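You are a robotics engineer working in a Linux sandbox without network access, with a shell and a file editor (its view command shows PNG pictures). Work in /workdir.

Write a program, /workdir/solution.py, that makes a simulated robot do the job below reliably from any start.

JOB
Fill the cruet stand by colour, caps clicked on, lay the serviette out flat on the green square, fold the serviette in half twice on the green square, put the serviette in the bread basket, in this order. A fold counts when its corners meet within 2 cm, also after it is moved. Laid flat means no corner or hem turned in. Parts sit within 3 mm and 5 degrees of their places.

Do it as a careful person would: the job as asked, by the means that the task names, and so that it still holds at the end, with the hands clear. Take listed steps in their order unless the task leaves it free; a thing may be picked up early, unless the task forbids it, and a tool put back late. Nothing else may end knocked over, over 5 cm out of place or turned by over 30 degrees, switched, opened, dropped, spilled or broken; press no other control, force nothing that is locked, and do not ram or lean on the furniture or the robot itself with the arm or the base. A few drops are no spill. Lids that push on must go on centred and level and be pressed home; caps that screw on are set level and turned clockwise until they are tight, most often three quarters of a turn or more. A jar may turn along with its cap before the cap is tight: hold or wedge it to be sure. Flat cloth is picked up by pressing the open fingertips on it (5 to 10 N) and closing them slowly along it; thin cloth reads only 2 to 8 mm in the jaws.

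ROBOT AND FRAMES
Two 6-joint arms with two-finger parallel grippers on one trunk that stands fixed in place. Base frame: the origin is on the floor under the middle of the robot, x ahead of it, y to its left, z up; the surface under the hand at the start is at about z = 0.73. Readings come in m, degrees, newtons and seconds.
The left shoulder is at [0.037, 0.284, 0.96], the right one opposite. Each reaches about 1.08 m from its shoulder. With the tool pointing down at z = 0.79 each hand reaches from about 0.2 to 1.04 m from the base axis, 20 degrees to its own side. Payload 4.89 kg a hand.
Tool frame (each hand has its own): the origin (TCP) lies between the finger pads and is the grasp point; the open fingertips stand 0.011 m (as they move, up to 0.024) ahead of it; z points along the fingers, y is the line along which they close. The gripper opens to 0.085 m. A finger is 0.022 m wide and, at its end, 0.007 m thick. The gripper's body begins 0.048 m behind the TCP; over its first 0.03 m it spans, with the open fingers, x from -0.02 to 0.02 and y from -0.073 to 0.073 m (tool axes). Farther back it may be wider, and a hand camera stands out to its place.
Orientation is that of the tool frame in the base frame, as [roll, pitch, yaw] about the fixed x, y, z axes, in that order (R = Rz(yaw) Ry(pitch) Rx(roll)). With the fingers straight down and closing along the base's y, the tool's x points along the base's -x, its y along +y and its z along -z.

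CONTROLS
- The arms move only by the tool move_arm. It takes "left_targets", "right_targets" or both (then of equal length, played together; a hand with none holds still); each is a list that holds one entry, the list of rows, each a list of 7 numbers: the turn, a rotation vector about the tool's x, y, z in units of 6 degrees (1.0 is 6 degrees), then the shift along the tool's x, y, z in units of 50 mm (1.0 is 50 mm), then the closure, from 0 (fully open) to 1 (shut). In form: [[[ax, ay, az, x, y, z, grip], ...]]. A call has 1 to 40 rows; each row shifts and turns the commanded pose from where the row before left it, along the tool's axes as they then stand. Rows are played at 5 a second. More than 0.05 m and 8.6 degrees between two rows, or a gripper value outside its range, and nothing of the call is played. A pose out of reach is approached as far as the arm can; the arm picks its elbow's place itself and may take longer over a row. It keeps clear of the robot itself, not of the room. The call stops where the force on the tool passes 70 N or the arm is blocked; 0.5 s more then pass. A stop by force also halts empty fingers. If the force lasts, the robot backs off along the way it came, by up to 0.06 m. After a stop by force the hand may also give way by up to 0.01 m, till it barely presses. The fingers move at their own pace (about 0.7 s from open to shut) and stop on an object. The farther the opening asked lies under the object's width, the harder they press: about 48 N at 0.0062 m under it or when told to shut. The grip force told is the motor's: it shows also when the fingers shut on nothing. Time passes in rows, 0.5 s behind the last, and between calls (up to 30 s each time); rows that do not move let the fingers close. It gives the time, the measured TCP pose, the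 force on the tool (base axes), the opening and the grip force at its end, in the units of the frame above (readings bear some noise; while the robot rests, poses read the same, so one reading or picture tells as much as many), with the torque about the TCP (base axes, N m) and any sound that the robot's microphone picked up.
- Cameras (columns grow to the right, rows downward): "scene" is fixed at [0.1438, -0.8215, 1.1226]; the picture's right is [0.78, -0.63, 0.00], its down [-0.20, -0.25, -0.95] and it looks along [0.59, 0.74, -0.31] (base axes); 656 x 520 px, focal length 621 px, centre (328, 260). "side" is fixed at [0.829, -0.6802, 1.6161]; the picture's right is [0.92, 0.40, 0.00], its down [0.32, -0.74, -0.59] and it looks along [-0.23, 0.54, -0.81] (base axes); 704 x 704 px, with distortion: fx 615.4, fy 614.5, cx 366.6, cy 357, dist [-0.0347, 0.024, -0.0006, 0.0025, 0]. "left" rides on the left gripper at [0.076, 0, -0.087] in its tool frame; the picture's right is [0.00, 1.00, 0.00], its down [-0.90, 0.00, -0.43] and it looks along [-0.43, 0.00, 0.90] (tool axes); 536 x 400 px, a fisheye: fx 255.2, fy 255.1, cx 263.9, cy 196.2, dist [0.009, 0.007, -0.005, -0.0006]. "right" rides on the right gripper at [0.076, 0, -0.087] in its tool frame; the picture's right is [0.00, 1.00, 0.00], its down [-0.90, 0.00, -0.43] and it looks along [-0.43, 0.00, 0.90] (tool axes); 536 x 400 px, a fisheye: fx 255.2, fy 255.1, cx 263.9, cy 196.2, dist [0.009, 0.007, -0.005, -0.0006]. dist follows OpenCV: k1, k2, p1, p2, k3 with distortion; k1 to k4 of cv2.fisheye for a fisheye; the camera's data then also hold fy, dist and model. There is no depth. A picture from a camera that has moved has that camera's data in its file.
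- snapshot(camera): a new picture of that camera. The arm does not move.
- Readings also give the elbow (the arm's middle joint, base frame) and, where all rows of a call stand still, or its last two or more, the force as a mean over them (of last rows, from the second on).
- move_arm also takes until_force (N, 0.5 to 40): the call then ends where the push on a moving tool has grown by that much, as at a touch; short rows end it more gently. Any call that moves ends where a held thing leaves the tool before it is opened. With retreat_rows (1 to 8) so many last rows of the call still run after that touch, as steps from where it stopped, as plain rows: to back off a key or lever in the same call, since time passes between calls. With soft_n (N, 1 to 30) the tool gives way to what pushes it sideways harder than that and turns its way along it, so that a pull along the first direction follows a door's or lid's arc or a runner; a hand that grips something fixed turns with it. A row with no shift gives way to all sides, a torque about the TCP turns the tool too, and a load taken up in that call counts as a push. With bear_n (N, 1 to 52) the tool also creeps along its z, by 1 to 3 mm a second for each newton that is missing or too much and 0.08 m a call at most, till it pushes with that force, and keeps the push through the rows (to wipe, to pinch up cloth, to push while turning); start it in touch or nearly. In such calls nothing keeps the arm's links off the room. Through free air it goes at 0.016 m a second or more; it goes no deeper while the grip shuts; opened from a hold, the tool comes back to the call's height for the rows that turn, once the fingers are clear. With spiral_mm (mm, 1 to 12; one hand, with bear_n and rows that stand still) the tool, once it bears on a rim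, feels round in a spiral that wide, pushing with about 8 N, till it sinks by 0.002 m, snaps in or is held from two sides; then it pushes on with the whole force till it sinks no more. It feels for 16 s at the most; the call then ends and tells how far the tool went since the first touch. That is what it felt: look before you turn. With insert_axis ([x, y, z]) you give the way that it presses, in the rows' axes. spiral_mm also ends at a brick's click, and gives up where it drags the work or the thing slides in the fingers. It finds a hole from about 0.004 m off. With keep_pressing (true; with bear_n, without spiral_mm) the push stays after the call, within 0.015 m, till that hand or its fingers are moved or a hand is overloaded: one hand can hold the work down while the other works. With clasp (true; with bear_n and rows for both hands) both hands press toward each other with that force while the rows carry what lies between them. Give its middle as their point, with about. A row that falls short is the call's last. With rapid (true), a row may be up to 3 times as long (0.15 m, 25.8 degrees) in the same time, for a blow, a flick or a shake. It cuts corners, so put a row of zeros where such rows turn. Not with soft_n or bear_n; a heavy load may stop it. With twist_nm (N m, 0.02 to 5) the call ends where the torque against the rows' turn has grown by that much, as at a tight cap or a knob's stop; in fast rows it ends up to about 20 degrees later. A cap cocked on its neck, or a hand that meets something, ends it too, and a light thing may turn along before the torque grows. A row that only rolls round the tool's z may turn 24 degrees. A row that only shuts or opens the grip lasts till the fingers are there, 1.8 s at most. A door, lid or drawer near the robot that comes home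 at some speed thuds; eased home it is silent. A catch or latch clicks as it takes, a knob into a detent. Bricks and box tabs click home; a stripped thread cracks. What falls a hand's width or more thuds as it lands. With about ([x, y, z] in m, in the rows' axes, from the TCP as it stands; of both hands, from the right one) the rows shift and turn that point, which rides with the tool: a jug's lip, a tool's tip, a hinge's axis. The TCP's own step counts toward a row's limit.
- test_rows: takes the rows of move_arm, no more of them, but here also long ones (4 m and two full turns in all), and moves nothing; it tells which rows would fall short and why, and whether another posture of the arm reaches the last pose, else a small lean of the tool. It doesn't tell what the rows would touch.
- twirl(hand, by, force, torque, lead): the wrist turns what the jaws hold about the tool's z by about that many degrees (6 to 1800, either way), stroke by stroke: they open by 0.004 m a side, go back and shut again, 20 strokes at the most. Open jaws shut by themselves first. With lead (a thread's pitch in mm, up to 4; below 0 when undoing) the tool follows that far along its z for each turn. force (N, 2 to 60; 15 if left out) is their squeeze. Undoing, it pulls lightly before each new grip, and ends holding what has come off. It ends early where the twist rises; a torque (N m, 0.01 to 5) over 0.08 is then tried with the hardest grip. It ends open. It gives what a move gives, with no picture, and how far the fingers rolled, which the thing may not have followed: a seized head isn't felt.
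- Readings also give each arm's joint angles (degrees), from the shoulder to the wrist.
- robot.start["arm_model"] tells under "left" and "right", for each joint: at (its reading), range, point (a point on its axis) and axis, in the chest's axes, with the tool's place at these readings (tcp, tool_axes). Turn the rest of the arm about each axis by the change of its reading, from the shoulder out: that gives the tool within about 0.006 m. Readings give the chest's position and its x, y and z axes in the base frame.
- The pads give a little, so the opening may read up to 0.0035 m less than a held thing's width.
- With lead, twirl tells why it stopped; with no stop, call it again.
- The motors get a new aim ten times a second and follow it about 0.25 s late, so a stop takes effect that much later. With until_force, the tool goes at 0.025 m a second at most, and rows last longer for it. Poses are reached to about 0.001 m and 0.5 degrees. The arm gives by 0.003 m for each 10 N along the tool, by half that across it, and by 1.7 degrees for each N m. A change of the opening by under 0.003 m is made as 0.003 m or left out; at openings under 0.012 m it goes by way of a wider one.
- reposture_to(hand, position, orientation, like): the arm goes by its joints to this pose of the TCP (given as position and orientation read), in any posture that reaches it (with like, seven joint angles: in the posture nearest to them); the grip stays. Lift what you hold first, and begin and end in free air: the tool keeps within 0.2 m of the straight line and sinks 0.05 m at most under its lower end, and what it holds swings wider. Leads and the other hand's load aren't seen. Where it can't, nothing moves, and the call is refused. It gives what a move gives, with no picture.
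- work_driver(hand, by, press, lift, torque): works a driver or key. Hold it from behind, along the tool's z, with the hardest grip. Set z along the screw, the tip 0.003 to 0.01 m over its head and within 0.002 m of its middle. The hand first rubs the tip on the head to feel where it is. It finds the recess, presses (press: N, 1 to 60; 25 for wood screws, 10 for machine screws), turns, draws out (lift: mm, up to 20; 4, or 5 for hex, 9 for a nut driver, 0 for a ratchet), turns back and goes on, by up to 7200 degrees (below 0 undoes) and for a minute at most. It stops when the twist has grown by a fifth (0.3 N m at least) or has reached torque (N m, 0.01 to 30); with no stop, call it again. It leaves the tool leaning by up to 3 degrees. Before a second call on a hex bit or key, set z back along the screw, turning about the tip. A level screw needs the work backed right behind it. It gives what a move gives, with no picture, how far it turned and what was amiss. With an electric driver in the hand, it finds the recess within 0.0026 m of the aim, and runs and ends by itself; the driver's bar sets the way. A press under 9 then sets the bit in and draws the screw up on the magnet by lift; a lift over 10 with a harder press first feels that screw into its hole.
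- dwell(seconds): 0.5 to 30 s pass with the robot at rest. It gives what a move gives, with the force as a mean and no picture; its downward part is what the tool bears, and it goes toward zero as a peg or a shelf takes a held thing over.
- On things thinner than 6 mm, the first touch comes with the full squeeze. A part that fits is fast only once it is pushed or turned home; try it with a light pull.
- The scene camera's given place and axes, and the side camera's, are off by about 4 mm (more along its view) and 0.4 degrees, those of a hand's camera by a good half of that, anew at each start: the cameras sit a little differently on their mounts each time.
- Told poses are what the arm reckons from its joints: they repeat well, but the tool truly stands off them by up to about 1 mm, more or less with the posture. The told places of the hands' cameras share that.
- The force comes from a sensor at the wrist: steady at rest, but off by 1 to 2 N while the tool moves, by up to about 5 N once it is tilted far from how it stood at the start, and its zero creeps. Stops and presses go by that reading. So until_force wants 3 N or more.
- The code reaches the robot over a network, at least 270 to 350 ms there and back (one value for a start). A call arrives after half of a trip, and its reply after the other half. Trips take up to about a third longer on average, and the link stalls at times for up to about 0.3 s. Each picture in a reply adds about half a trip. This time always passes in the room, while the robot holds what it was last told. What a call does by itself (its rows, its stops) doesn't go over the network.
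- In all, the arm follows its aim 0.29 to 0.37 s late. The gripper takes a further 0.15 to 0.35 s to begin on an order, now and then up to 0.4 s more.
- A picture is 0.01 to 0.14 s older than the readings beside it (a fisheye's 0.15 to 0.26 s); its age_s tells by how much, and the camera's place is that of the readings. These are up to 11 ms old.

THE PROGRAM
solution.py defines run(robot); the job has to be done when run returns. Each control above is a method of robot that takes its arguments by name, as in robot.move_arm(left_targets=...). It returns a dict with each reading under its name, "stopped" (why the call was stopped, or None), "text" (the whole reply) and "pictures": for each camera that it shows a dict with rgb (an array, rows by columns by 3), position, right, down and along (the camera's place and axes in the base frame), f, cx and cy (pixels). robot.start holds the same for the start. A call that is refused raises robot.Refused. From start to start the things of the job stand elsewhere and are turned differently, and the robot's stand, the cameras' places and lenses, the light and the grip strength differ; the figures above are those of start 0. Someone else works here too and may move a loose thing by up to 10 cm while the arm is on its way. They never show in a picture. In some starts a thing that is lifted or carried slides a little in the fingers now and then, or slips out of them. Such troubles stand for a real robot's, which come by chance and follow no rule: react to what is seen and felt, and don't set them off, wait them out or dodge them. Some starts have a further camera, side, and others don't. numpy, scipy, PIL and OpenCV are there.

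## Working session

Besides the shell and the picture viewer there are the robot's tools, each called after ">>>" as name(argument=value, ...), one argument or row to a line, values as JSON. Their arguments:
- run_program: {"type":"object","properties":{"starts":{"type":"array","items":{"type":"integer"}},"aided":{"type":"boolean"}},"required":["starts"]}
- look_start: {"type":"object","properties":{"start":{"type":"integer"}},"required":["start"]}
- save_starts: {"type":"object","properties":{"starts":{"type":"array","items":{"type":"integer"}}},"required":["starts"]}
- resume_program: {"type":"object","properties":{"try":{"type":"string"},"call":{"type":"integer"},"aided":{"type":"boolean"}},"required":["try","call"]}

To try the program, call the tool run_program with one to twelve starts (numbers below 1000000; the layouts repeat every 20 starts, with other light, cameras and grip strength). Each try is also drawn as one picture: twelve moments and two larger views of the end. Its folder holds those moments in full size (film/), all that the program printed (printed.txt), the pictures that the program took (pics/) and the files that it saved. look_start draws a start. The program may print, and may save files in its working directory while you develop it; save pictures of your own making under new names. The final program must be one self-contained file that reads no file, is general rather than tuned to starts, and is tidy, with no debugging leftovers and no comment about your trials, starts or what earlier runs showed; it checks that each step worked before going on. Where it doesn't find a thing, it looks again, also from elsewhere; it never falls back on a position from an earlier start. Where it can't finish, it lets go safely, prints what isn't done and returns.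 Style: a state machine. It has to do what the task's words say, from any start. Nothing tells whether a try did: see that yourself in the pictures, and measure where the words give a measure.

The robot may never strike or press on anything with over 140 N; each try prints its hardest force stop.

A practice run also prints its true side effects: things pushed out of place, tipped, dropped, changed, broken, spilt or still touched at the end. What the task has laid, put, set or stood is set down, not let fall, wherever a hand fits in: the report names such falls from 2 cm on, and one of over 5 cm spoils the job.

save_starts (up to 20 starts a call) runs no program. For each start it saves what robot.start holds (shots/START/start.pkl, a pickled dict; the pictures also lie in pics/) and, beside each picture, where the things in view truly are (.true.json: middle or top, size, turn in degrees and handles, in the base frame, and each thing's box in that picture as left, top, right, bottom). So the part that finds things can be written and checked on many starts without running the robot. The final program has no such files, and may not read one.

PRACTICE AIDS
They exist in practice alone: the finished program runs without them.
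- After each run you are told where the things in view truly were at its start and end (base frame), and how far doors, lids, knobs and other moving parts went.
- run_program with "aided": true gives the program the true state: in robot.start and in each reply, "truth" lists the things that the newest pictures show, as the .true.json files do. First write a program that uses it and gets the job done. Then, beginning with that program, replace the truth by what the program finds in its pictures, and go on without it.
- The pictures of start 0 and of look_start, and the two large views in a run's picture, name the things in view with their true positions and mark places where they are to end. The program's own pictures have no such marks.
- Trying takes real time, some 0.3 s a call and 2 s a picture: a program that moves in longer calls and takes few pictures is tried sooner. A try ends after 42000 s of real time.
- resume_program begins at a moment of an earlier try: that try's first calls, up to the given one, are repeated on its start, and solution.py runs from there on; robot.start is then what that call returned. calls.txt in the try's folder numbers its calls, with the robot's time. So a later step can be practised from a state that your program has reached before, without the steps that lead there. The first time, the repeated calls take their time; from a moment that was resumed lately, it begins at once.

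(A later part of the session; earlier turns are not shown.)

```bash
cd /workdir; cat dev/p6_cruets.py
```

```text
# ---------------------------------------------------------------- filling the stand

PARTS = [*CRUETS.values(), *CAPS.values()]      # in the order in which they go in
LOOKOUTS = ((-0.11, 0.0), (-0.11, 0.14), (-0.11, 0.28), (-0.09, -0.1), (-0.09, 0.42), (0.1, 0.32), (0.1, 0.18))
HEAP = 0.04                 # the crumpled serviette stands no higher
FLAT_GRIP = 0.0275          # the TCP's height for a part that lies on its side


def hand_boxes(opening):
    """The hand seen from above: each box's middle towards the camera, its half sizes and its underside over the TCP."""
    return [(0, 0.011, opening / 2 + 0.01, -0.024), (0, 0.015, opening / 2 + 0.025, 0.012), (0, 0.02, 0.073, 0.045),
            (0, 0.04, 0.073, 0.075), (0.06, 0.035, 0.018, 0.066)]


def seat_of(part):
    """The height of the part's foot when it is home."""
    return SEAT if part.name == "cruet" else SEAT + CRUETS[part.kind].height - CAP_OVERLAP


class Cruets:
    """Puts the cruets into their stand and the caps on them, with the right hand."""

    def __init__(self, bench):
        self.bench, self.arms, self.eyes = bench, bench.arms, bench.eyes
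        self.stand = None
        self.loose = {}         # the places of the parts that stand on the table
        self.home = {}          # and of those that are in the stand
        self.heap = np.zeros((0, 2))
        self.sights, self.spots = [], None              # the last views of the table, and where nothing was found on it
        self.tried = {part: [] for part in PARTS}       # the yaws at which each part was taken

    def move(self, poses, step=0.045, **options):
        return self.arms.move({"right": poses}, step, **options)

    def hole(self, kind):
        return self.stand.point(HOLES[kind], 0)

    def stack(self, kind):
        """The discs of a ring and of what stands in it."""
        discs = np.vstack([RINGS[kind]] + [part.discs(seat_of(part)) for part in self.home if part.kind == kind])
        return discs[discs[:, 1] >= STAND_TOP]

    def find_stand(self):
        places = [self.bench.green.point(*place) for place in ((-0.05, -0.62), (0.15, -0.6), (0, -0.3), (0, -0.85))]
        for xy in places if self.stand is None else [self.stand.centre] + places:
            first = self.eyes.look("right", xy, 0.36)
            stand = stand_in(first, xy)
            if stand and self.measure_stand(first, stand):
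                return
        raise Stuck("the cruet stand is not to be seen")

    def measure_stand(self, first, stand):
        sightings = []
        for view in [first] + [self.eyes.look("right", stand.centre, 0.26, yaw) for yaw in (90, 0, -90)]:
            sight = Sight(view)
            for kind, ring in RINGS.items():
                xy = sight.fit(kind, ring, stand.point(HOLES[kind], 0))
                if xy is not None:
                    sightings.append((view, view.showing(sight.edges(kind, ring, xy, 0.002)), kind))
        DEBUG("sightings", len(sightings))
        if len({kind for _, _, kind in sightings}) < 2:
            return False
        shape = lambda x: Square(x[:2], wrap(np.degrees(x[2])), STAND)
        misfit = lambda x, view, pixels, kind: np.linalg.norm(
            view.points(pixels, TABLE + STAND_TOP) - shape(x).point(HOLES[kind], 0), axis=1) - RINGS[kind][0, 0] - x[3]
        self.stand = shape(self.eyes.calibrate("right", sightings, misfit, [*stand.centre, np.radians(stand.turn), 0]))
        self.home = {part: self.hole(part.kind) for part in self.home}
        return True

    def take_stock(self):
        """Finds the parts that stand on the table, from more and more places while one is missing."""
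        bench, self.sights = self.bench, []
        for lookout in LOOKOUTS:
            xy = self.stand.centre + np.array(lookout) @ bench.green.axes
            self.sights.append(Sight(self.eyes.look("right", xy, 0.33)))
            if len(self.sights) == 3:
                plan = Plan(self.sights[-1].view, xy, 0.3, cell=0.002)
                cloth = Cloth(plan, bench.on_table(plan.xy, 0.006))
                self.heap = cloth.outline[::8] if cloth.found else self.heap
            if len(self.sights) >= 3 and self.count_parts():
                break

    def count_parts(self):
        spots = lattice(self.stand.centre + [0, 0.1], 0.4, 0.004)
        self.loose, self.spots = {}, spots[self.bench.on_table(spots, 0) & (self.stand.outside(spots) > 0.008)]
        for part in self.missing():
            xy = part_in(self.sights, part, self.spots)
            if xy is not None:
                self.loose[part] = xy
                self.spots = self.spots[np.linalg.norm(self.spots - xy, axis=1) > part.radius + 0.008]
        return len(self.loose) == len(self.missing())

    def missing(self):
        return [part for part in PARTS if part not in self.home]

    def posts(self, but):
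        """Everything that stands about, as rows of x, y, radius and height."""
        things = [(self.stand.point(run, 0), [(0.036, STAND_TOP)]) for run in np.linspace(-0.105, 0.105, 9)]
        things += [(xy, [(0.004, HEAP)]) for xy in self.heap]
        things += [(xy, part.discs()) for part, xy in self.loose.items() if part != but]
        things += [(xy, part.discs(seat_of(part))) for part, xy in self.home.items() if part != but]
        return np.array([(*xy, *disc) for xy, discs in things for disc in discs])

    @staticmethod
    def lowest(posts, xy, yaw, boxes, margin):
        """The height of the TCP over the table at which these boxes touch what comes within the margin of them."""
        local = (posts[:, :2] - xy) @ np.array([-heading(yaw), heading(yaw + 90)]).T
        apart = lambda middle, *half: np.linalg.norm((np.abs(local - [middle, 0]) - half).clip(0), axis=1) - posts[:, 2]
        return max(posts[apart(*box) < margin, 3].max(initial=0) - under for *box, under in boxes)

    def grip_for(self, part):
        """The grip that keeps the hand clear of the part's neighbours and needs little turning."""
        posts, xy, opening = self.posts(part), self.loose[part], 2 * part.radius + 0.016

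        def merit(yaw):
            room = sum(self.lowest(posts, xy, yaw, hand_boxes(opening), margin) < part.grip - 0.003
                       for margin in np.arange(-0.006, 0.016, 0.002))
            return room - abs(yaw - self.stand.turn) / 100 - sum(abs(wrap(yaw - old, 180)) < 25 for old in self.tried[part])

        return Pose(at(xy, TABLE + part.grip), max(range(-120, 121, 10), key=merit), opening=opening)

    def holds(self, part):
        return self.arms.aim["right"].opening < 0.001 and abs(self.arms.width("right") - 2 * part.radius) < 0.004

    def pick(self, part):
        """Looks at the part from right above it, then takes it; false if it isn't in the fingers."""
        arms, grip = self.arms, self.grip_for(part)
        self.tried[part].append(grip.yaw)
        ready = grip.raised(part.height - part.grip + 0.035)
        self.move(arms.over("right", ready) + [ready])
        xy = Sight(self.eyes.take("right")).fit(part.kind, part.discs(), grip.p[:2], between=True)
        DEBUG("pre", part, grip.yaw, xy if xy is None else np.round((xy - grip.p[:2]) * 1e3, 1))
        if xy is None or gap(xy, grip.p) > 0.005:
            return False
        self.loose[part] = xy
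        grip = grip.to(xy, grip.p[2])
        if not self.move([ready.to(xy, ready.p[2] - 0.005), grip], 0.01, until_force=8):
            self.move(grip.opened(0))
        if not self.holds(part):
            self.let_go(part)
        return self.holds(part)

    def let_go(self, part):
        self.arms.aim["right"] = self.arms.measured("right")
        self.move(self.arms.aim["right"].opened(2 * part.radius + 0.016))
        self.arms.rise(["right"], max(part.height - part.grip, 0) + 0.035)

    def route(self, part, goal, yaw, foot):
        """The lowest way for the part between the other things to a place, where its foot is at least so high."""
        posts, start = self.posts(part), self.arms.aim["right"]
        boxes = hand_boxes(2 * part.radius) + [(0, 0.9 * part.radius, 0.9 * part.radius, -part.grip)]

        def bent(bend):
            count = 2 + int(max((gap(start.p, goal) + np.linalg.norm(bend)) / 0.02, abs(yaw - start.yaw) / 8))
            shares = np.linspace(0, 1, count)
            spots = start.p[:2] + np.outer(shares, goal - start.p[:2]) + np.outer(4 * shares * (1 - shares), bend)
            yaws = start.yaw + shares * (yaw - start.yaw)
            needed = [self.lowest(posts, xy, turn, boxes, 0.012) + 0.012 for xy, turn in zip(spots, yaws)]
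            heights = ndimage.maximum_filter1d(needed[:-1] + [max(needed[-1], foot + part.grip)], 3)
            cost = np.sum(heights - part.grip + 0.01) + np.sum(~self.bench.on_table(spots, 0.03)) * 0.1
            return cost, [Pose(at(xy, TABLE + z), turn, opening=0) for xy, z, turn in zip(spots, heights, yaws)]

        bends = [np.zeros(2)] + [size * heading(way) for size in (0.03, 0.06) for way in (90, 135, 180, 0, 45)]
        return min(map(bent, bends), key=lambda option: option[0])[1]

    def carry(self, part, poses):
        DEBUG("carry", [round((pose.p[2] - TABLE - part.grip) * 1e3) for pose in poses])
        if self.move(poses + poses[-1:], 0.03) or not self.holds(part):
            raise Slipped

    def sits_well(self, part):
        """Whether the part still hangs in the fingers as it was taken."""
        tcp = self.arms.measured("right").p
        xy = Sight(self.eyes.take("right")).fit(part.kind, part.discs(tcp[2] - TABLE - part.grip), tcp[:2], True, 0.38)
        DEBUG("sits", xy if xy is None else np.round((xy - tcp[:2]) * 1e3, 1))
        return xy is not None and gap(xy, tcp) < 0.004

    def lower(self, part, xy, foot):
        """Lowers the part till it touches; returns how far above the expected height that is."""
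        aim = self.arms.aim["right"]
        above = aim.to(xy, TABLE + part.grip + foot)
        if not self.move([aim.to(xy, aim.p[2]), above.raised(min(0.03, aim.p[2] - above.p[2]))], 0.02):
            self.move(above.raised(-0.004), 0.003, until_force=5)
        return self.short_of(part, foot)

    def short_of(self, part, foot):
        if not self.holds(part):
            raise Slipped
        return self.arms.measured("right").p[2] - TABLE - part.grip - foot

    def place(self, part):
        """Carries the part to beside its place, looks down on that and sets it in; false if it won't go down."""
        arms, seat, goal = self.arms, seat_of(part), self.hole(part.kind)
        rim = STAND_TOP if part.name == "cruet" else seat + CAP_OVERLAP
        way = self.route(part, goal + 0.055 * self.stand.axes[0], self.stand.turn, rim + 0.012)
        gate = max(1, np.argmax([self.stand.outside(pose.p[:2]) < part.radius + 0.015 for pose in way]))
        self.carry(part, way[:gate])
        if len(self.tried[part]) < 4 and not self.sits_well(part):
            raise Slipped
        self.carry(part, way[gate:])
        seen = Sight(self.eyes.take("right")).fit(part.kind, self.stack(part.kind), goal)
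        DEBUG("hover", part, seen if seen is None else np.round((seen - goal) * 1e3, 1))
        if seen is None or gap(seen, goal) > 0.008:
            raise Slipped
        self.stand.centre += (seen - goal) / 2
        short = self.lower(part, seen, seat)
        if short > 0.006:
            self.move(arms.aim["right"], rows=3, bear_n=10, spiral_mm=4)
        DEBUG("short", round(short * 1e3, 1), round(self.short_of(part, seat) * 1e3, 1))
        if self.short_of(part, seat) > 0.0135:
            raise Slipped
        if part.name == "cap":
            self.move(arms.aim["right"], rows=8, bear_n=30)
            DEBUG(arms.heard(), round(self.short_of(part, seat) * 1e3, 1))
            if self.short_of(part, seat) > 0.007:
                return False
        self.let_go(part)
        self.home[part] = seen
        return True

    def press_home(self, cap):
        """Presses the cap's top with the shut fingertips; returns how far that then stands above its height."""
        arms = self.arms
        top = Pose(np.zeros(3), self.stand.turn, opening=0).tip_at(at(self.home[cap], TABLE + seat_of(cap) + cap.height))
        self.move(top.raised(0.016))
        if self.move(top.raised(-0.005), 0.003, until_force=5):
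            self.move(arms.aim["right"], rows=6, bear_n=50)
        proud = arms.measured("right").p[2] - top.p[2]
        DEBUG("proud", round(proud * 1e3, 1), arms.heard())
        self.move(top.raised(0.03), 0.02)
        return proud

    def take_off(self, cap):
        """Takes hold of a cap that isn't home."""
        grip = Pose(at(self.home.pop(cap), TABLE + seat_of(cap) + cap.grip + 0.003), self.stand.turn, opening=0.05)
        self.move(grip.raised(0.03))
        if not self.move(grip, 0.01, until_force=8):
            self.move(grip.opened(0))

    def put_back(self, part):
        """Stands a part that is still in the fingers where it came from."""
        if self.holds(part):
            try:
                self.carry(part, self.route(part, self.loose[part], self.tried[part][-1], 0.035))
                self.lower(part, self.loose[part], 0.0)
            except Slipped:
                pass
        self.let_go(part)

    def astray(self):
        """The parts that a look from in front of the stand doesn't show in it, and that stand on the table instead."""
        sight = Sight(self.eyes.look("right", self.stand.centre - 0.1 * self.bench.green.axes[0], 0.33))
        doubtful = [kind for kind in KINDS if sight.fit(kind, self.stack(kind), self.hole(kind)) is None]
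        DEBUG("doubtful", doubtful)
        if doubtful:
            placed, self.home = self.home, {part: xy for part, xy in self.home.items() if part.kind not in doubtful}
            self.take_stock()
            self.home = {part: xy for part, xy in placed.items() if part not in self.loose}
        return self.missing()

    def find_lying(self, part):
        """The middle of a part that fell on its side, and the bearing of its top; or None."""
        votes = sum(sight.may_hold(part.kind, self.spots, part.radius) for sight in self.sights)
        for _ in range(4):
            if votes.max() < 2:
                break
            best = self.spots[votes == votes.max()]
            xy = max(best, key=lambda spot: np.sum(np.linalg.norm(best - spot, axis=1) < 0.02))
            lying = Sight(self.eyes.look("right", xy, 0.26)).lying(part, xy)
            if lying:
                return Sight(self.eyes.look("right", lying[0], 0.26, 90)).lying(part, lying[0]) or lying
            votes[np.linalg.norm(self.spots - xy, axis=1) < 0.04] = 0
        return None

    def pick_lying(self, part, middle, top):
        """Takes a lying part across its body, with the camera over its foot."""
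        arms = self.arms
        xy = middle - (0.013 if part.height > 0.07 else 0) * heading(top)
        azimuth = bearing(xy - arms.base["right"][:2])
        yaw = azimuth + np.clip(wrap(top - azimuth), -155, 155)
        grip = Pose(at(xy, TABLE + FLAT_GRIP), yaw, opening=2 * part.radius + 0.02)
        self.tried[part].append(0)
        self.move(arms.over("right", grip.raised(0.04)))
        if not self.move(grip, 0.01, until_force=8):
            self.move(grip.opened(0))
        if not self.holds(part):
            self.let_go(part)
        return self.holds(part)

    def free_spot(self, part):
        """A place on the bare table with room for the hand to swing over a part."""
        bench, green = self.bench, self.bench.green
        basket = lattice(0, BASKET / 2, 0.02) @ bench.basket.axes + bench.basket.centre
        posts = np.vstack([self.posts(part), [(*xy, 0.01, RIM - TABLE) for xy in basket]])
        swing = [(0, 0.09, 0.06, 0.0), (0, 0.25, 0.09, 0.05)]
        spots = [green.point(along, aside) for along in np.arange(-0.15, 0.21, 0.02) for aside in np.arange(-0.5, -0.25, 0.02)]
        room = lambda xy: sum(self.lowest(posts, xy, -90, swing, margin) <= 0 for margin in np.arange(-0.04, 0.03, 0.01))
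        return max(spots, key=lambda xy: room(xy) - xy[0])

    def turn_upright(self, part, quarters):
        """Sets down a part that is held lying or upside down and tips it over, a quarter turn at a time."""
        arms, opening = self.arms, 2 * part.radius + 0.01
        pose = lambda xy, lean, height: Pose(np.zeros(3), -90, (0, lean), opening).tip_at(at(xy, TABLE + height))
        arms.aim["right"] = arms.measured("right")
        arms.rise(["right"], 0.03)
        xy, lean = self.free_spot(part), 0
        self.move(arms.over("right", pose(xy, 0, 0.04).opened(0)), 0.03)
        self.touch_down(part, pose(xy, 0, -0.002), opening)
        for height in (part.height / 2, part.radius)[-quarters:]:
            tips = xy + [0, 0.005]
            self.move([pose(tips, tilt, 0.004) for tilt in np.linspace(lean, 55, 6)], 0.02)
            self.move(arms.aim["right"].opened(0))
            local = arms.aim["right"].axes.T @ (at(xy, TABLE + height) - arms.aim["right"].p)
            lean = -35
            self.move([pose(tips, tilt, 0.012 + 0.5 * part.height).opened(0) for tilt in (55, 25, -5, lean)], 0.02)
            self.touch_down(part, pose(tips, lean, -0.002), opening)
            xy = (arms.aim["right"].p + arms.aim["right"].axes @ local)[:2]
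        self.move(arms.aim["right"].shifted(-0.06 * arms.aim["right"].axes[:, 2]), 0.02)
        self.loose[part] = xy

    def touch_down(self, part, pose, opening):
        if not self.holds(part):
            raise Slipped
        self.move(pose.opened(0), 0.003, until_force=4)
        self.move(self.arms.measured("right").opened(opening))
```

```bash
cd /workdir; cat dev/p8_job.py dev/lab7.py dev/spy.py
```

```text
# ---------------------------------------------------------------- the job

MOST_TRIES = 8
MOST_CLOTH_LOOKS = 75


class Job:
    """The state machine: each state does one thing and returns the next state, or None at the end."""

    def __init__(self, robot):
        self.arms = Arms(robot)
        self.eyes = Eyes(self.arms)
        self.bench = Bench(self.arms, self.eyes)
        self.cruets, self.spreader, self.folder = Cruets(self.bench), Spreader(self.bench), Folder(self.bench)
        self.part = self.cloth = None
        self.looks = 0
        self.layers = 0         # 1 once the cloth lay flat on the green square, then 2 and 4

    def survey(self):
        self.bench.find_green()
        self.bench.feel_edge()
        return self.find_stand

    def find_stand(self):
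        self.bench.find_basket()
        self.cruets.find_stand()
        return self.take_stock

    def take_stock(self):
        self.cruets.take_stock()
        return self.pick_part

    def pick_part(self):
        cruets = self.cruets
        if not cruets.missing():
            return self.check_stand
        self.part = cruets.missing()[0]
        if len(cruets.tried[self.part]) >= MOST_TRIES:
            raise Stuck(f"the {self.part} won't go into its place")
        if self.part not in cruets.loose:
            return self.raise_part
        return self.place_part if cruets.pick(self.part) else self.take_stock

    def raise_part(self):
        lying = self.cruets.find_lying(self.part)
        if lying is None:
            raise Stuck(f"the {self.part} is not to be seen on the table")
        return self.turn_upright(1) if self.cruets.pick_lying(self.part, *lying) else self.take_stock

    def turn_over(self):
        return self.turn_upright(2)

    def turn_upright(self, quarters):
        try:
            self.cruets.turn_upright(self.part, quarters)
        except Slipped:
            self.cruets.let_go(self.part)
            return self.take_stock
        return self.pick_part

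    def place_part(self):
        try:
            if not self.cruets.place(self.part):
                return self.turn_over
        except Slipped:
            return self.put_back
        return self.press_cap if self.part.name == "cap" else self.pick_part

    def press_cap(self):
        if -0.004 < self.cruets.press_home(self.part) < 0.001:
            return self.pick_part
        self.cruets.take_off(self.part)
        return self.put_back

    def put_back(self):
        self.cruets.put_back(self.part)
        return self.find_stand

    def check_stand(self):
        return self.pick_part if self.cruets.astray() else self.check_cloth

    def look_at_cloth(self):
        self.looks += 1
        if self.looks > MOST_CLOTH_LOOKS:
            raise Stuck("the serviette didn't come right")
        self.cloth = self.bench.look(CLOSE_HEIGHT if self.layers == 4 else LOOK_HEIGHT)
        return self.cloth

    def check_cloth(self):
        """Looks at the cloth and picks the step that it is ready for."""
        bench, folder, cloth = self.bench, self.folder, self.look_at_cloth()
        if self.layers == 2 and cloth.folded(4):
            self.layers = 4
            bench.find_basket()
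        if self.layers == 4 and folder.keeps_shape(cloth):
            if bench.in_basket(cloth):
                return None
            if bench.hand_for(cloth.centre) == "left":
                return self.corners_to_edge if folder.loose_corner(cloth) is None else self.put_in_basket
        if self.layers in (1, 2) and cloth.folded(2):
            self.layers = 2
            return self.turn_half if abs(folder.askew(cloth)) > 25 else self.bring_to_edge
        if cloth.flat(0.008 + 0.0005 * min(self.spreader.steps.count("square up"), 8)) and bench.on_green(cloth):
            self.layers = 1
            return self.bring_to_edge
        if self.layers:
            self.layers = 0
            self.spreader.start_afresh()
        return self.spread

    def spread(self):
        self.spreader.step(self.cloth)
        return self.check_cloth

    def turn_half(self):
        self.folder.turn_half(self.cloth)
        return self.check_cloth

    def bring_to_edge(self):
        self.folder.to_edge(self.cloth, self.layers)
        return self.fold if self.folder.hangs_well(self.look_at_cloth(), self.layers) else self.draw_back

    def draw_back(self):
        if self.bench.overhangs(self.cloth):
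            self.folder.draw_back(self.cloth)
        return self.check_cloth

    def fold(self):
        try:
            self.folder.fold(self.cloth, self.layers)
        except Slipped:
            self.look_at_cloth()
            return self.draw_back
        return self.check_cloth

    def corners_to_edge(self):
        self.folder.corners_to_edge(self.cloth)
        return self.check_cloth

    def put_in_basket(self):
        try:
            self.folder.into_basket(self.folder.loose_corner(self.cloth))
        except Slipped:
            self.spreader.set_down()
        return self.check_cloth


def DEBUG(*a): log('  D',*a)
def draw(cloth,tag,truth=None):
    draw.k=getattr(draw,'k',0)+1; pl=cloth.plan
    im=np.clip(pl.rgb,0,255).astype(np.uint8)[:,:,::-1].copy(); px=lambda q:tuple(map(int,((np.asarray(q)[:2]-pl.origin)/pl.cell)[::-1].round()))
    if truth:
        for i,q in enumerate(truth['own_corners']): cv2.circle(im,px(q),3,(255,0,0),-1); cv2.putText(im,str(i),px(np.array(q[:2])+0.004),0,0.6,(255,0,0),2)
    for w in getattr(cloth,'wedges',[]):
        ok=any(w is c for c in cloth.corners)
        if ok: cv2.circle(im,px(w.tip),9,(0,0,0),2)
        elif w.match>0.55: cv2.circle(im,px(w.tip),9,(0,0,255),2)
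    c=px(cloth.centre if cloth.found else pl.xy[320,320]); x0,y0=np.clip(np.array(c)-220,0,im.shape[0]-440); im=im[y0:y0+440,x0:x0+440].copy()
    cv2.putText(im,tag+(f" {truth['lies_open']}" if truth else ''),(5,428),0,1.3,(0,0,255),4); cv2.imwrite(f'look_{draw.k:02d}.png',im)
TAG=['heap']; STORY=[]
def traced(cls,**names):
    for name,letter in names.items():
        def wrap_(f,name=name,letter=letter):
            def g(s,*a,**k):
                log('DO',name,'call',s.arms.robot.n); TAG[0]=name[:7]; STORY.append(letter); return f(s,*a,**k)
            return g
        setattr(cls,name,wrap_(getattr(cls,name)))
traced(Spreader,square_up='q',tease='t',lift_and_lay='L',set_down='!',peel='p',shake_out='H')
traced(Folder,to_edge='e',draw_back='b',fold='F',turn_half='u',corners_to_edge='c',into_basket='B')
traced(Cruets,find_stand='S',take_stock='k',pick='.',put_back='<',take_off='^',find_lying='y',turn_upright='T')
def corners(r): return str((np.array(r.truth['serviette']['own_corners'])*1e3).round().astype(int).tolist()).replace(' ','') if 'serviette' in r.truth else ''
_look=Bench.look
def look_(s,*a,**k):
    cl=_look(s,*a,**k); r=s.arms.robot; t=r.truth.get('serviette'); draw(cl,TAG[0],t); b=cl.box(); o=b.outside(cl.outline)
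    log('LOOK',draw.k,TAG[0],'A%.4f'%cl.area,len(cl.corners),len(list(cl.hems())),'open',cl.open,'flat',cl.flat(0.008),'f2',cl.folded(2),'f4',cl.folded(4),'box',b.size.round(3),round(b.turn),round(o.min(),3),round(o.max(),3),'pic',r.n)
    if t:
        C=np.array(t['own_corners']); d=lambda i,j:round(np.linalg.norm(C[i]-C[j])*1e3); log('TRUE',t['lies_open'],t['top_z'],corners(r),'sides',[d(i,i-1) for i in range(4)],'diags',d(0,2),d(1,3))
    return cl
Bench.look=look_
_pinch=Fingers.pinch
def pinch_(s,hand,*a,**k):
    try: _pinch(s,hand,*a,**k)
    finally: log('P',hand,s.arms.width(hand))
Fingers.pinch=pinch_
_take=Eyes.take
def take_(s,hand):
    v=_take(s,hand); r=s.arms.robot; SHOWN.append(dict(n=r.n,hand=hand,state=STATE[0],mount=s.mount[hand].tolist(),truth={k:{a:t[a] for a in('centre','yaw','tilt','foot_top_z','own_corners') if a in t} for k,t in r.truth.items() if 'cruet' in k or 'cap' in k or k in('serviette','bread basket')})); json.dump(SHOWN,open('shown.json','w')); return v
import json,traceback
SHOWN=[]; STATE=['']; Eyes.take=take_
def drive(job,state,until=None,limit=9000):
    r=job.arms.robot
    try:
        while state and state!=until:
            if time.time()-r.t0>limit: return 'TIME'
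            STATE[0]=state.__name__; log('STATE',state.__name__,job.part if 'part' in state.__name__ else '','call',r.n); state=state()
        return 'ok'
    except Exception as e:
        log(traceback.format_exc()); return 'FAIL '+repr(e)
import time
LOG=open('log.txt','w')
def log(*a): print(*a,file=LOG,flush=True)
def say(*a): print(*a,flush=True); log(*a)
class Spy:
    """Development wrapper: logs every call and keeps the newest truth."""
    def __init__(s,robot):
        s.r=robot; s.start=robot.start; s.Refused=robot.Refused; s.n=0; s.truth={}; s.note(robot.start); s.t0=time.time(); s.clock=robot.start['clock']
    def note(s,rep):
        for t in rep.get('truth') or []: s.truth[t['name']]=t
    def __getattr__(s,name):
        def f(**k):
            rep=getattr(s.r,name)(**k); s.last=rep; s.n+=1; s.note(rep); c=rep.get('clock',s.clock)
            opts={a:b for a,b in k.items() if not a.endswith('_targets')}
            st=(rep.get('stopped') or '').replace('the force on the tool changed by as much as was asked; the commanded pose now lies on the row\'s line, as far along as the tool got','touch')
            log(f"#{s.n} t{time.time()-s.t0:.0f} c{c:.1f} {name if name!='move_arm' else 'mv'} {opts or ''} {st}",
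              *[f"{h[0].upper()}{rep[h+'_position']} F{rep[h+'_ft_force']} w{rep[h+'_grip_width']}" for h in('left','right') if h+'_targets' in k and h+'_position' in rep],
              *[l for l in rep['text'].split('\n') if not l.startswith(('clock','left_','right_','left joints','right joints','chest','stopped','taken'))])
            s.clock=c
            return rep
        return f
```

```bash
cd /workdir; cat dev/p3_cloth_vision.py; sed -n 1,250p dev/p7_cloth.py
```

```text
# ---------------------------------------------------------------- finding the serviette

SIDE = 0.294                # the serviette's side
CHECK = 0.039               # the pitch of its white lines
MARGINS = (0.023, 0.033)    # from a hem to the first white line, on opposite sides


@dataclass
class Corner:
    """A corner of the cloth's outline; ahead and behind lead along its hems, anticlockwise and clockwise."""
    tip: np.ndarray
    ahead: np.ndarray
    behind: np.ndarray
    blunt: float
    margins: tuple = (0.0, 0.0)
    match: float = 0.0
    height: float = 0.0

    @property
    def inward(self):
        return unit(self.ahead + self.behind)


class Cloth:
    """The serviette as seen from above: its patch, its outline and those of its own corners that lie free."""

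    def __init__(self, plan, table, second=None):
        self.plan, self.table = plan, table
        yellow = (plan.blue < -0.3) & (plan.green > 0) & (plan.green < 0.27)
        like = (plan.green - 0.2 * plan.blue > 0.085) & (plan.green < 0.34) & ((plan.blue < -0.12) | (plan.light > 0.05))
        self.mask = plan.best_patch(plan.tidy(like & table, 0.005, 0.005), yellow)
        self.area = self.mask.sum() * plan.cell ** 2
        self.found = (self.mask & yellow).sum() * plan.cell ** 2 > 0.002
        self.corners = []
        if not self.found:
            return
        self.points = plan.xy[self.mask]
        self.centre = self.points.mean(0)
        self.whole = plan.seen[ndimage.binary_dilation(self.mask, iterations=3)].all()
        self.outline = plan.outline(self.mask)
        self.wedges = list(self.find_wedges())
        for corner in self.wedges:
            self.read_pattern(corner)
            if second is not None:
                corner.height = self.height_at(corner, second)
        self.corners = [c for c in self.wedges if c.match > 0.7 and c.height < 0.008 and c.blunt < 0.0105]

    def find_wedges(self):
        """Places where two straight stretches of the outline meet at about a right angle."""
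        edge, span = self.outline, np.arange(8, 41)
        index = np.arange(len(edge))[:, None]
        sides = []
        for sign in (1, -1):
            stretch = edge[(index + sign * span) % len(edge)]
            middle = stretch.mean(1)
            way = np.einsum("k,ikj->ij", span - span.mean(), stretch)
            way /= np.linalg.norm(way, axis=1, keepdims=True)
            normal = np.stack([-way[:, 1], way[:, 0]], -1)
            sides.append((middle, way, np.einsum("ikj,ij->ik", stretch - middle[:, None], normal).std(1)))
        (a, ahead, rough_a), (b, behind, rough_b) = sides
        sine = ahead[:, 0] * behind[:, 1] - ahead[:, 1] * behind[:, 0]
        along = ((b - a)[:, 0] * behind[:, 1] - (b - a)[:, 1] * behind[:, 0]) / np.maximum(sine, 0.1)
        tips = a + along[:, None] * ahead
        blunt = np.linalg.norm(tips - edge, axis=1)
        cost = np.where(sine > 0.88, blunt + 3 * (rough_a + rough_b), 1.0)
        for i in np.flatnonzero((cost == ndimage.minimum_filter1d(cost, 41, mode="wrap")) & (cost < 0.016)):
            yield Corner(tips[i], ahead[i], behind[i], blunt[i])

    def read_pattern(self, corner):
        """Compares the corner's print with that of the cloth's own corners."""
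        steps = np.arange(0.005, 0.048, 0.0015)
        from_ahead, from_behind = np.meshgrid(steps, steps, indexing="ij")
        grid = corner.tip + from_behind[..., None] * corner.ahead + from_ahead[..., None] * corner.behind
        white = self.plan.sample(self.plan.blue, grid)
        white = unit((white - white.mean()).ravel())
        tried = [m + d for m in MARGINS for d in (-0.003, -0.0015, 0, 0.0015, 0.003)]
        for one, two in itertools.product(tried, tried):
            lines = np.exp(-((from_ahead - one) / 0.005) ** 2) + np.exp(-((from_behind - two) / 0.005) ** 2)
            match = white @ unit((lines - lines.mean()).ravel())
            if match > corner.match:
                corner.match, corner.margins = match, (one, two)

    def height_at(self, corner, second):
        """The corner's height over the table, from its shift between two views."""
        steps = np.arange(-0.004, 0.04, 0.0015)
        grid = corner.tip + steps[:, None, None] * corner.ahead + steps[None, :, None] * corner.behind
        eye = self.plan.view.eye
        if second.sample(second.seen, grid).min() < 0.5:
            return 0.0
        look = lambda plan, where: np.stack([plan.sample(t, where) for t in (plan.green, plan.blue)])
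        here, heights = look(self.plan, grid), np.arange(-0.004, 0.035, 0.001)
        unlike = [(look(second, grid + (eye - second.view.eye)[:2] * h / (eye[2] - TABLE - h)) - here).std((1, 2)).sum()
                  for h in heights]
        return float(heights[np.argmin(unlike)])

    @property
    def open(self):
        """Whether all four corners lie free and nearly as far apart as on the flat cloth."""
        tips = np.array([c.tip for c in self.corners]).reshape(-1, 2)
        sides = np.linalg.norm(tips - np.roll(tips, 1, 0), axis=1)
        return len(tips) == 4 and sides.min() > 0.88 * SIDE and self.area > 0.9 * SIDE ** 2

    def flat(self, within):
        """Whether it lies as a full square with no corner or hem turned in."""
        if not self.open:
            return False
        tips, ideal = self.squared()
        square = Square(ideal.mean(0), bearing(ideal[1] - ideal[0]), (SIDE, SIDE))
        return (self.area > 0.98 * SIDE ** 2 and np.linalg.norm(tips - ideal, axis=1).max() < within
                and square.outside(self.outline).min() > -within)

    def dog_ear(self):
        """On a cloth that is all but flat: a spot just behind a corner that is folded away, and the way out from it."""
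        box = Square.around(self.outline)
        if self.area > 0.96 * SIDE ** 2 and np.abs(box.size - SIDE).max() < 0.025:
            for out in (heading(box.turn + 45 + 90 * quarter) for quarter in range(4)):
                stump = self.outline[np.argmax(self.outline @ out)]
                if all(gap(corner.tip, stump) > 0.03 for corner in self.corners):
                    return self.points[(stump - self.points) @ out < 0.03].mean(0) - 0.02 * out, out
        return None

    def squared(self):
        """The four corners, and those of the true square that lies closest to them."""
        tips = np.array([c.tip for c in self.corners])
        middle = tips.mean(0)
        turn = bearing(sum(heading(bearing(tip - middle) - 90 * k) for k, tip in enumerate(tips)))
        return tips, np.array([middle + SIDE / np.sqrt(2) * heading(turn + 90 * k) for k in range(4)])

    def box(self):
        """The rectangle whose sides run along the outline."""
        shape = lambda x: Square(x[:2], np.degrees(x[2]), x[3:])
        around = Square.around(self.outline)
        guess = [*around.centre, np.radians(around.turn), *(around.size - 0.004)]
        return shape(least_squares(lambda x: shape(x).outside(self.outline), guess, loss="soft_l1", f_scale=0.002).x)

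    def core(self, depth):
        """The places on the cloth that lie at least so far inside its outline."""
        inside = ndimage.distance_transform_edt(self.mask) * self.plan.cell
        return self.plan.xy[inside >= min(depth, inside.max())]

    def ends(self, forward):
        """The corners of a rectangular outline as seen along a bearing: the near pair and the far pair, by hand."""
        box = self.box().facing(forward)
        local, pairs = box.local(self.outline), ({}, {})
        for (pair, end), hand in itertools.product(zip(pairs, (-1, 1)), HANDS):
            signs = np.array([end, SIGN[hand]])
            beside = np.abs(box.size / 2 - local * signs - 0.025) < 0.015
            extents = [(local * signs)[beside[:, 1 - k] & (local[:, k] * signs[k] > 0), k] for k in (0, 1)]
            pair[hand] = box.point(*signs * [np.median(e) if len(e) else box.size[k] / 2 for k, e in enumerate(extents)])
        return pairs

    def roughness(self):
        """How far the outline strays from its rectangle."""
        return np.abs(self.box().outside(self.outline)).max()

    def folded(self, layers):
        """Whether the outline is the clean rectangle of two or four layers whose edges meet."""
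        box = self.box()
        off = box.outside(self.outline)
        narrow, long = sorted(box.size)
        if layers == 2:
            return 0.138 < narrow < 0.155 and 0.285 < long < 0.308 and -0.009 < off.min() and off.max() < 0.007
        return 0.136 < narrow and long < 0.16 and -0.013 < off.min() and off.max() < 0.009

    def hems(self):
        """Pairs of free corners that belong to the same hem, in anticlockwise order."""
        for a, b in itertools.permutations(self.corners, 2):
            way = unit(b.tip - a.tip)
            aligned = min(a.ahead @ way, -b.behind @ way) > 0.78
            same_print = abs(a.margins[0] - b.margins[1]) < 0.0065
            if aligned and same_print and 0.10 < gap(a.tip, b.tip) < SIDE + 0.015:
                yield a, b

    def part_hems(self, shortest):
        """The same for a free corner and the place where one of its hems stops running straight."""
        for corner, sign in itertools.product(self.corners, (1, -1)):
            first = np.argmin(np.linalg.norm(self.outline - corner.tip, axis=1))
            run = self.outline[(first + sign * np.arange(10, 290)) % len(self.outline)] - corner.tip
            chords = [chord for k, chord in enumerate(run) if np.abs(run[:k + 1] @ across(unit(chord))).max() < 0.012
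                      and unit(chord) @ (corner.ahead if sign > 0 else corner.behind) > 0.85]
            if chords and np.linalg.norm(chords[-1]) > shortest:
                way = unit(chords[-1])
                hems = (sign * across(way), -way)[::sign]
                end = Corner(corner.tip + chords[-1], *hems, 0.0, match=np.linalg.norm(chords[-1]) / SIDE)
                if self.plan.sample(self.mask, end.tip + np.outer((0.025, 0.055), end.inward)).min() > 0.5:
                    yield (corner, end)[::sign]


# ---------------------------------------------------------------- handling cloth

PINCH = 0.04                # the opening from which a corner or hem is pinched up
ONE_LAYER = 0.0014          # the jaws read at least this much on a pinched-up layer
LOOK_HEIGHT = 0.44
CLOSE_HEIGHT = 0.36


@dataclass(frozen=True)
class Scoop:
    """A hand that leans along way, one finger above the other, with the lower fingertip over a spot."""
    spot: np.ndarray
    way: float
    roll: float = 0.0
    lean: float = 52.0

    def pose(self, height, opening=0.0, back=0.0):
        pose = Pose(np.zeros(3), self.way + 90 + self.roll, tuple(self.lean * heading(self.way)), opening)
        axes = pose.axes
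        lower = pose.ahead * axes[:, 2] - opening / 2 * np.sign(axes[2, 1]) * axes[:, 1]
        return pose.shifted(at(self.spot - back * heading(self.way), TABLE + height) - lower)

    def entry(self, opening):
        """From beside the cloth, below the table's top, to right under it."""
        low = -0.01 - 0.4 * opening
        return [self.pose(low, opening, 0.04), self.pose(low, opening), self.pose(-0.004, opening)]


class Fingers:
    """What one or both hands do to cloth that lies on the table."""

    def __init__(self, arms):
        self.arms = arms

    def pose(self, hand, xy, height, yaw, lean=(0, 0), opening=0.0, level=False):
        """Fingertips at a height over xy; level keeps both of them equally high when the arm must lean to reach."""
        pose = Pose(np.zeros(3), yaw, tuple(lean), opening).tip_at(at(xy, TABLE + height))
        way = heading(yaw) * np.sign(heading(yaw) @ (xy - self.arms.base[hand][:2])) if level else None
        return self.arms.within_reach(hand, pose, way)

    def track(self, hand, spots, yaws, lean=(0, 0)):
        """Poses of the shut fingertips on the table, all with the lean that the farthest of them needs."""
        lean = max((self.pose(hand, xy, 0, 0, lean).lean for xy in spots), key=lambda needed: gap(needed, lean))
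        return [self.pose(hand, xy, 0, yaw, lean) for xy, yaw in zip(spots, np.broadcast_to(yaws, len(spots)))]

    def can_follow(self, tracks):
        return self.arms.can_go({h: self.arms.over(h, track[0]) + track[1:] for h, track in tracks.items()})

    def approach(self, poses):
        """Brings the fingertips to just over the table at these poses; false if something is in their way."""
        arms = self.arms
        if len(poses) == 1:
            arms.park(other(*poses))
        arms.move({h: arms.over(h, pose.raised(0.03)) for h, pose in poses.items()})
        if (any(np.linalg.norm(arms.measured(h).p - pose.raised(0.03).p) > 0.02 for h, pose in poses.items())
                or arms.move({h: [pose.raised(0.012), pose.raised(0.004)] for h, pose in poses.items()})):
            arms.rise(poses, 0.05)
            return False
        return True

    def press(self, hands, force):
        for _ in range(3):
            self.arms.move({h: self.arms.aim[h] for h in hands}, rows=4, bear_n=force)
            if all(self.arms.force(h)[2] > 0.4 * force for h in hands):
                break

    def slide(self, tracks, step=0.012):
        """Presses the fingertips on the cloth and slides it along the table."""
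        arms = self.arms
        if self.approach({h: track[0] for h, track in tracks.items()}):
            self.press(tracks, 6)
            legs = {h: [pose.raised(arms.aim[h].p[2] - track[0].p[2]) for pose in track[1:]] for h, track in tracks.items()}
            arms.move(legs, step, bear_n=6)
            arms.rise(tracks, 0.04, 0.02)

    def holds(self, hand):
        return self.arms.aim[hand].opening < 0.001 and 0.0005 < self.arms.width(hand) < 0.02

    def pinch(self, hand, pose, force=9, drift=(0, 0)):
        """Presses the open fingertips on the cloth and shuts them along it, rocking a little, while the hand drifts."""
        arms = self.arms
        self.press([hand], force)
        aim = arms.aim[hand]
        steps = [replace(aim.spread(pose.opening * (1 - k / 10)).shifted(at(drift, 0) * k / 10), yaw=aim.yaw + k % 2)
                 for k in range(1, 11)]
        arms.move({hand: steps + steps[-1:]})
        if not self.holds(hand) or arms.width(hand) < ONE_LAYER:
            raise Slipped

    def unpinch(self, shifts):
        """Opens the fingers while they press on the table, which draws the pinched fold flat again."""
        arms = self.arms
        self.press(shifts, 4)
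        steps = {h: [replace(arms.aim[h].spread(0.054 * k / 8).shifted(at(shift, 0) * k / 8), yaw=arms.aim[h].yaw + k % 2)
                     for k in (1, 2, 3, 4, 5, 6, 7, 8, 8)] for h, shift in shifts.items()}
        arms.move(steps)
        arms.rise(shifts, 0.04, 0.015)

    def carry(self, legs, step):
        """A move along waypoints with the cloth in the fingers."""
        self.arms.move(legs, step)
        if not all(self.holds(h) and np.linalg.norm(self.arms.measured(h).p - leg[-1].p) < 0.06 for h, leg in legs.items()):
            raise Slipped

    def scoop(self, scoops, opening):
        """Brings a finger up under cloth that stands out over the table's edge, and shuts the other down on it."""
        arms, entries = self.arms, {h: scoop.entry(opening) for h, scoop in scoops.items()}
        if arms.move({h: arms.over(h, entry[0]) for h, entry in entries.items()}):
            arms.rise(scoops, 0.05)
            raise Slipped
        if not arms.move({h: entry[1:] for h, entry in entries.items()}, 0.012):
            arms.move({h: scoop.pose(0.0, 0.015, -0.002) for h, scoop in scoops.items()}, 0.004)
            arms.move({h: [scoop.pose(0.001, 0.0, -0.003)] * 2 for h, scoop in scoops.items()}, rows=2)
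            if all(map(self.holds, scoops)):
                return
        self.unscoop(scoops, opening)
        raise Slipped

    def unscoop(self, scoops, opening):
        self.arms.move({h: scoop.entry(opening)[::-1] for h, scoop in scoops.items()}, 0.012)

    def release(self, scoops, height, rise):
        """Opens leaning fingers a little and draws them out from between the layers."""
        self.arms.move({h: scoop.pose(height, 0.015) for h, scoop in scoops.items()}, rows=3)
        self.arms.move({h: [scoop.pose(height + rise, 0.015, 0.03), scoop.pose(height + 0.05, 0.015, 0.04)]
                        for h, scoop in scoops.items()}, 0.012)


class Bench:
    """Knows where the green square, the table's near edge, the basket and the serviette are."""

    def __init__(self, arms, eyes):
        self.arms, self.eyes, self.fingers = arms, eyes, Fingers(arms)
        self.green = self.basket = self.where = None
        self.edge = None        # the table's near edge, along the green square's first axis

    def find_green(self):
        for xy in ((0.62, 0.25), (0.75, 0.45), (0.55, 0.0), (0.8, 0.1)):
            for _ in range(3):
                plan = Plan(self.eyes.look("left", xy, LOOK_HEIGHT), xy, 0.45, TABLE, 0.002)
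                patch = green_patch(plan)
                if patch.sum() * plan.cell ** 2 < 0.02:
                    break
                square = Square.around(plan.xy[patch])
                if abs(square.size[0] - square.size[1]) < 0.015 and square.size.min() > SIDE + 0.03:
                    return self.measure_green(plan.view, square)
                xy = square.centre + 0.5 * (square.centre - xy)
        raise Stuck("the green square is not to be seen")

    def measure_green(self, first, square):
        views = [first] + [self.eyes.look("left", square.centre, height, yaw)
                           for height, yaw in ((LOOK_HEIGHT, 90), (0.33, 0), (LOOK_HEIGHT, -90))]
        sightings = [(view, green_edges(view, square), None) for view in views]
        shape = lambda x: Square(x[:2], np.degrees(x[2]), (x[3], x[3]))
        misfit = lambda x, view, pixels, _: shape(x).outside(view.points(pixels, TABLE))
        self.green = shape(self.eyes.calibrate("left", [s for s in sightings if len(s[1]) > 8], misfit,
                                               [*square.centre, np.radians(square.turn), square.size.mean()]))
        self.edge = -wood_before(View(views[1].picture, self.eyes.mount["left"]), self.green)

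    def feel_edge(self):
        """Touches the table's near edge with the side of the shut fingers."""
        arms, green = self.arms, self.green
        arms.park("left")
        for guess in self.edge - np.arange(0, 0.07, 0.03):
            start, end = (self.fingers.pose("right", green.point(guess + run, -0.05), -0.008, green.turn) for run in (-0.035, 0.02))
            arms.move({"right": arms.over("right", start.raised(0.016))})
            touched = not arms.move({"right": start}, 0.004, until_force=4) and arms.move({"right": end}, 0.004, until_force=4)
            self.edge = green.local(arms.measured("right").tip[:2])[0] + 0.011
            arms.move({"right": [start.to(start.p, arms.aim["right"].p[2]), start.raised(0.05)]})
            if touched:
                return
        raise Stuck("the table's near edge is not to be felt")

    def find_basket(self):
        places = [self.green.point(*place) for place in ((0.15, -0.65), (0.05, -0.4), (0, -0.8), (0.3, -0.55))]
        for xy in places if self.basket is None else [self.basket.centre] + places:
            for _ in range(3):
                basket = basket_in(self.eyes.look("right", xy, CLOSE_HEIGHT), xy)
                if basket is None:
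                    break
                if gap(basket.centre, xy) < 0.04:
                    self.basket = basket
                    return
                xy = basket.centre
        raise Stuck("the basket is not to be seen")

    def hand_for(self, xy):
        return "left" if self.green.local(xy)[1] > -0.42 else "right"

    def look(self, height):
        """Finds the cloth, first where it was last, and takes it in from above."""
        places = [self.green.point(*place) for place in ((0, -0.3), (0, 0), (0.1, -0.6), (0, 0.3), (0.25, -0.2))]
        for xy in places if self.where is None else [self.where] + places:
            for _ in range(4):
                plan = Plan(self.eyes.look(self.hand_for(xy), xy, height), xy, 0.32)
                cloth = Cloth(plan, self.on_table(plan.xy, 0.006))
                if not cloth.found:
                    break
                self.where = (cloth.points.min(0) + cloth.points.max(0)) / 2
                if cloth.whole and gap(self.where, xy) < 0.07:
                    return cloth
                xy, height = self.where, height + (0 if cloth.whole else 0.04)
        raise Stuck("the serviette is not to be seen")

    def look_again(self, cloth):
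        """Adds a picture from farther left, which shows whether the corners lie on the table."""
        second = self.eyes.look("left", self.where + [0, 0.14], LOOK_HEIGHT)
        return Cloth(cloth.plan, cloth.table, Plan(second, self.where, 0.32))

    def on_table(self, points, margin):
        """Whether points lie so far clear of the table's near edge."""
        return self.green.local(points)[..., 0] > self.edge + margin

    def overhangs(self, cloth):
        return not self.on_table(cloth.outline, 0.009).all()

    def on_green(self, cloth):
        return self.green.outside(cloth.outline).max() < 0.0

    def in_basket(self, cloth):
        return self.basket is not None and self.basket.outside(cloth.outline).max() < 0.005


# ---------------------------------------------------------------- spreading the serviette

CORNER_GRIP = 0.036         # from a corner's tip to where it is pinched
CORNER_PRESS = 0.024        # and to where a fingertip slides it


def lay_path(end, trail, length):
    """Places and heights along which a hanging length of cloth is swept onto the table and drawn out to the end."""
    return [(end + run * trail, height) for run, height in
            ((length + 0.055, length + 0.012), (length - 0.015, length - 0.03), (0.012, 0.025), (0, 0.003))]


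def yaws_for(turn):
    """The first and last yaw of a hand that turns by so much and ends with its fingers closing along x."""
    last = 90 if turn > 0 else -90
    return last - turn, last


class Lay:
    """The way of two hands that hold one hem; the cloth is to end beyond them (1) or between them and the robot (-1)."""

    def __init__(self, fingers, green, centre, beyond, yaws):
        self.fingers, self.green, self.centre, self.yaws = fingers, green, centre, yaws
        self.trail = beyond * green.axes[0]
        self.path = lay_path(centre - self.trail * (SIDE / 2 - 0.035), self.trail, SIDE - 0.025)

    def pair(self, xy, height, apart):
```

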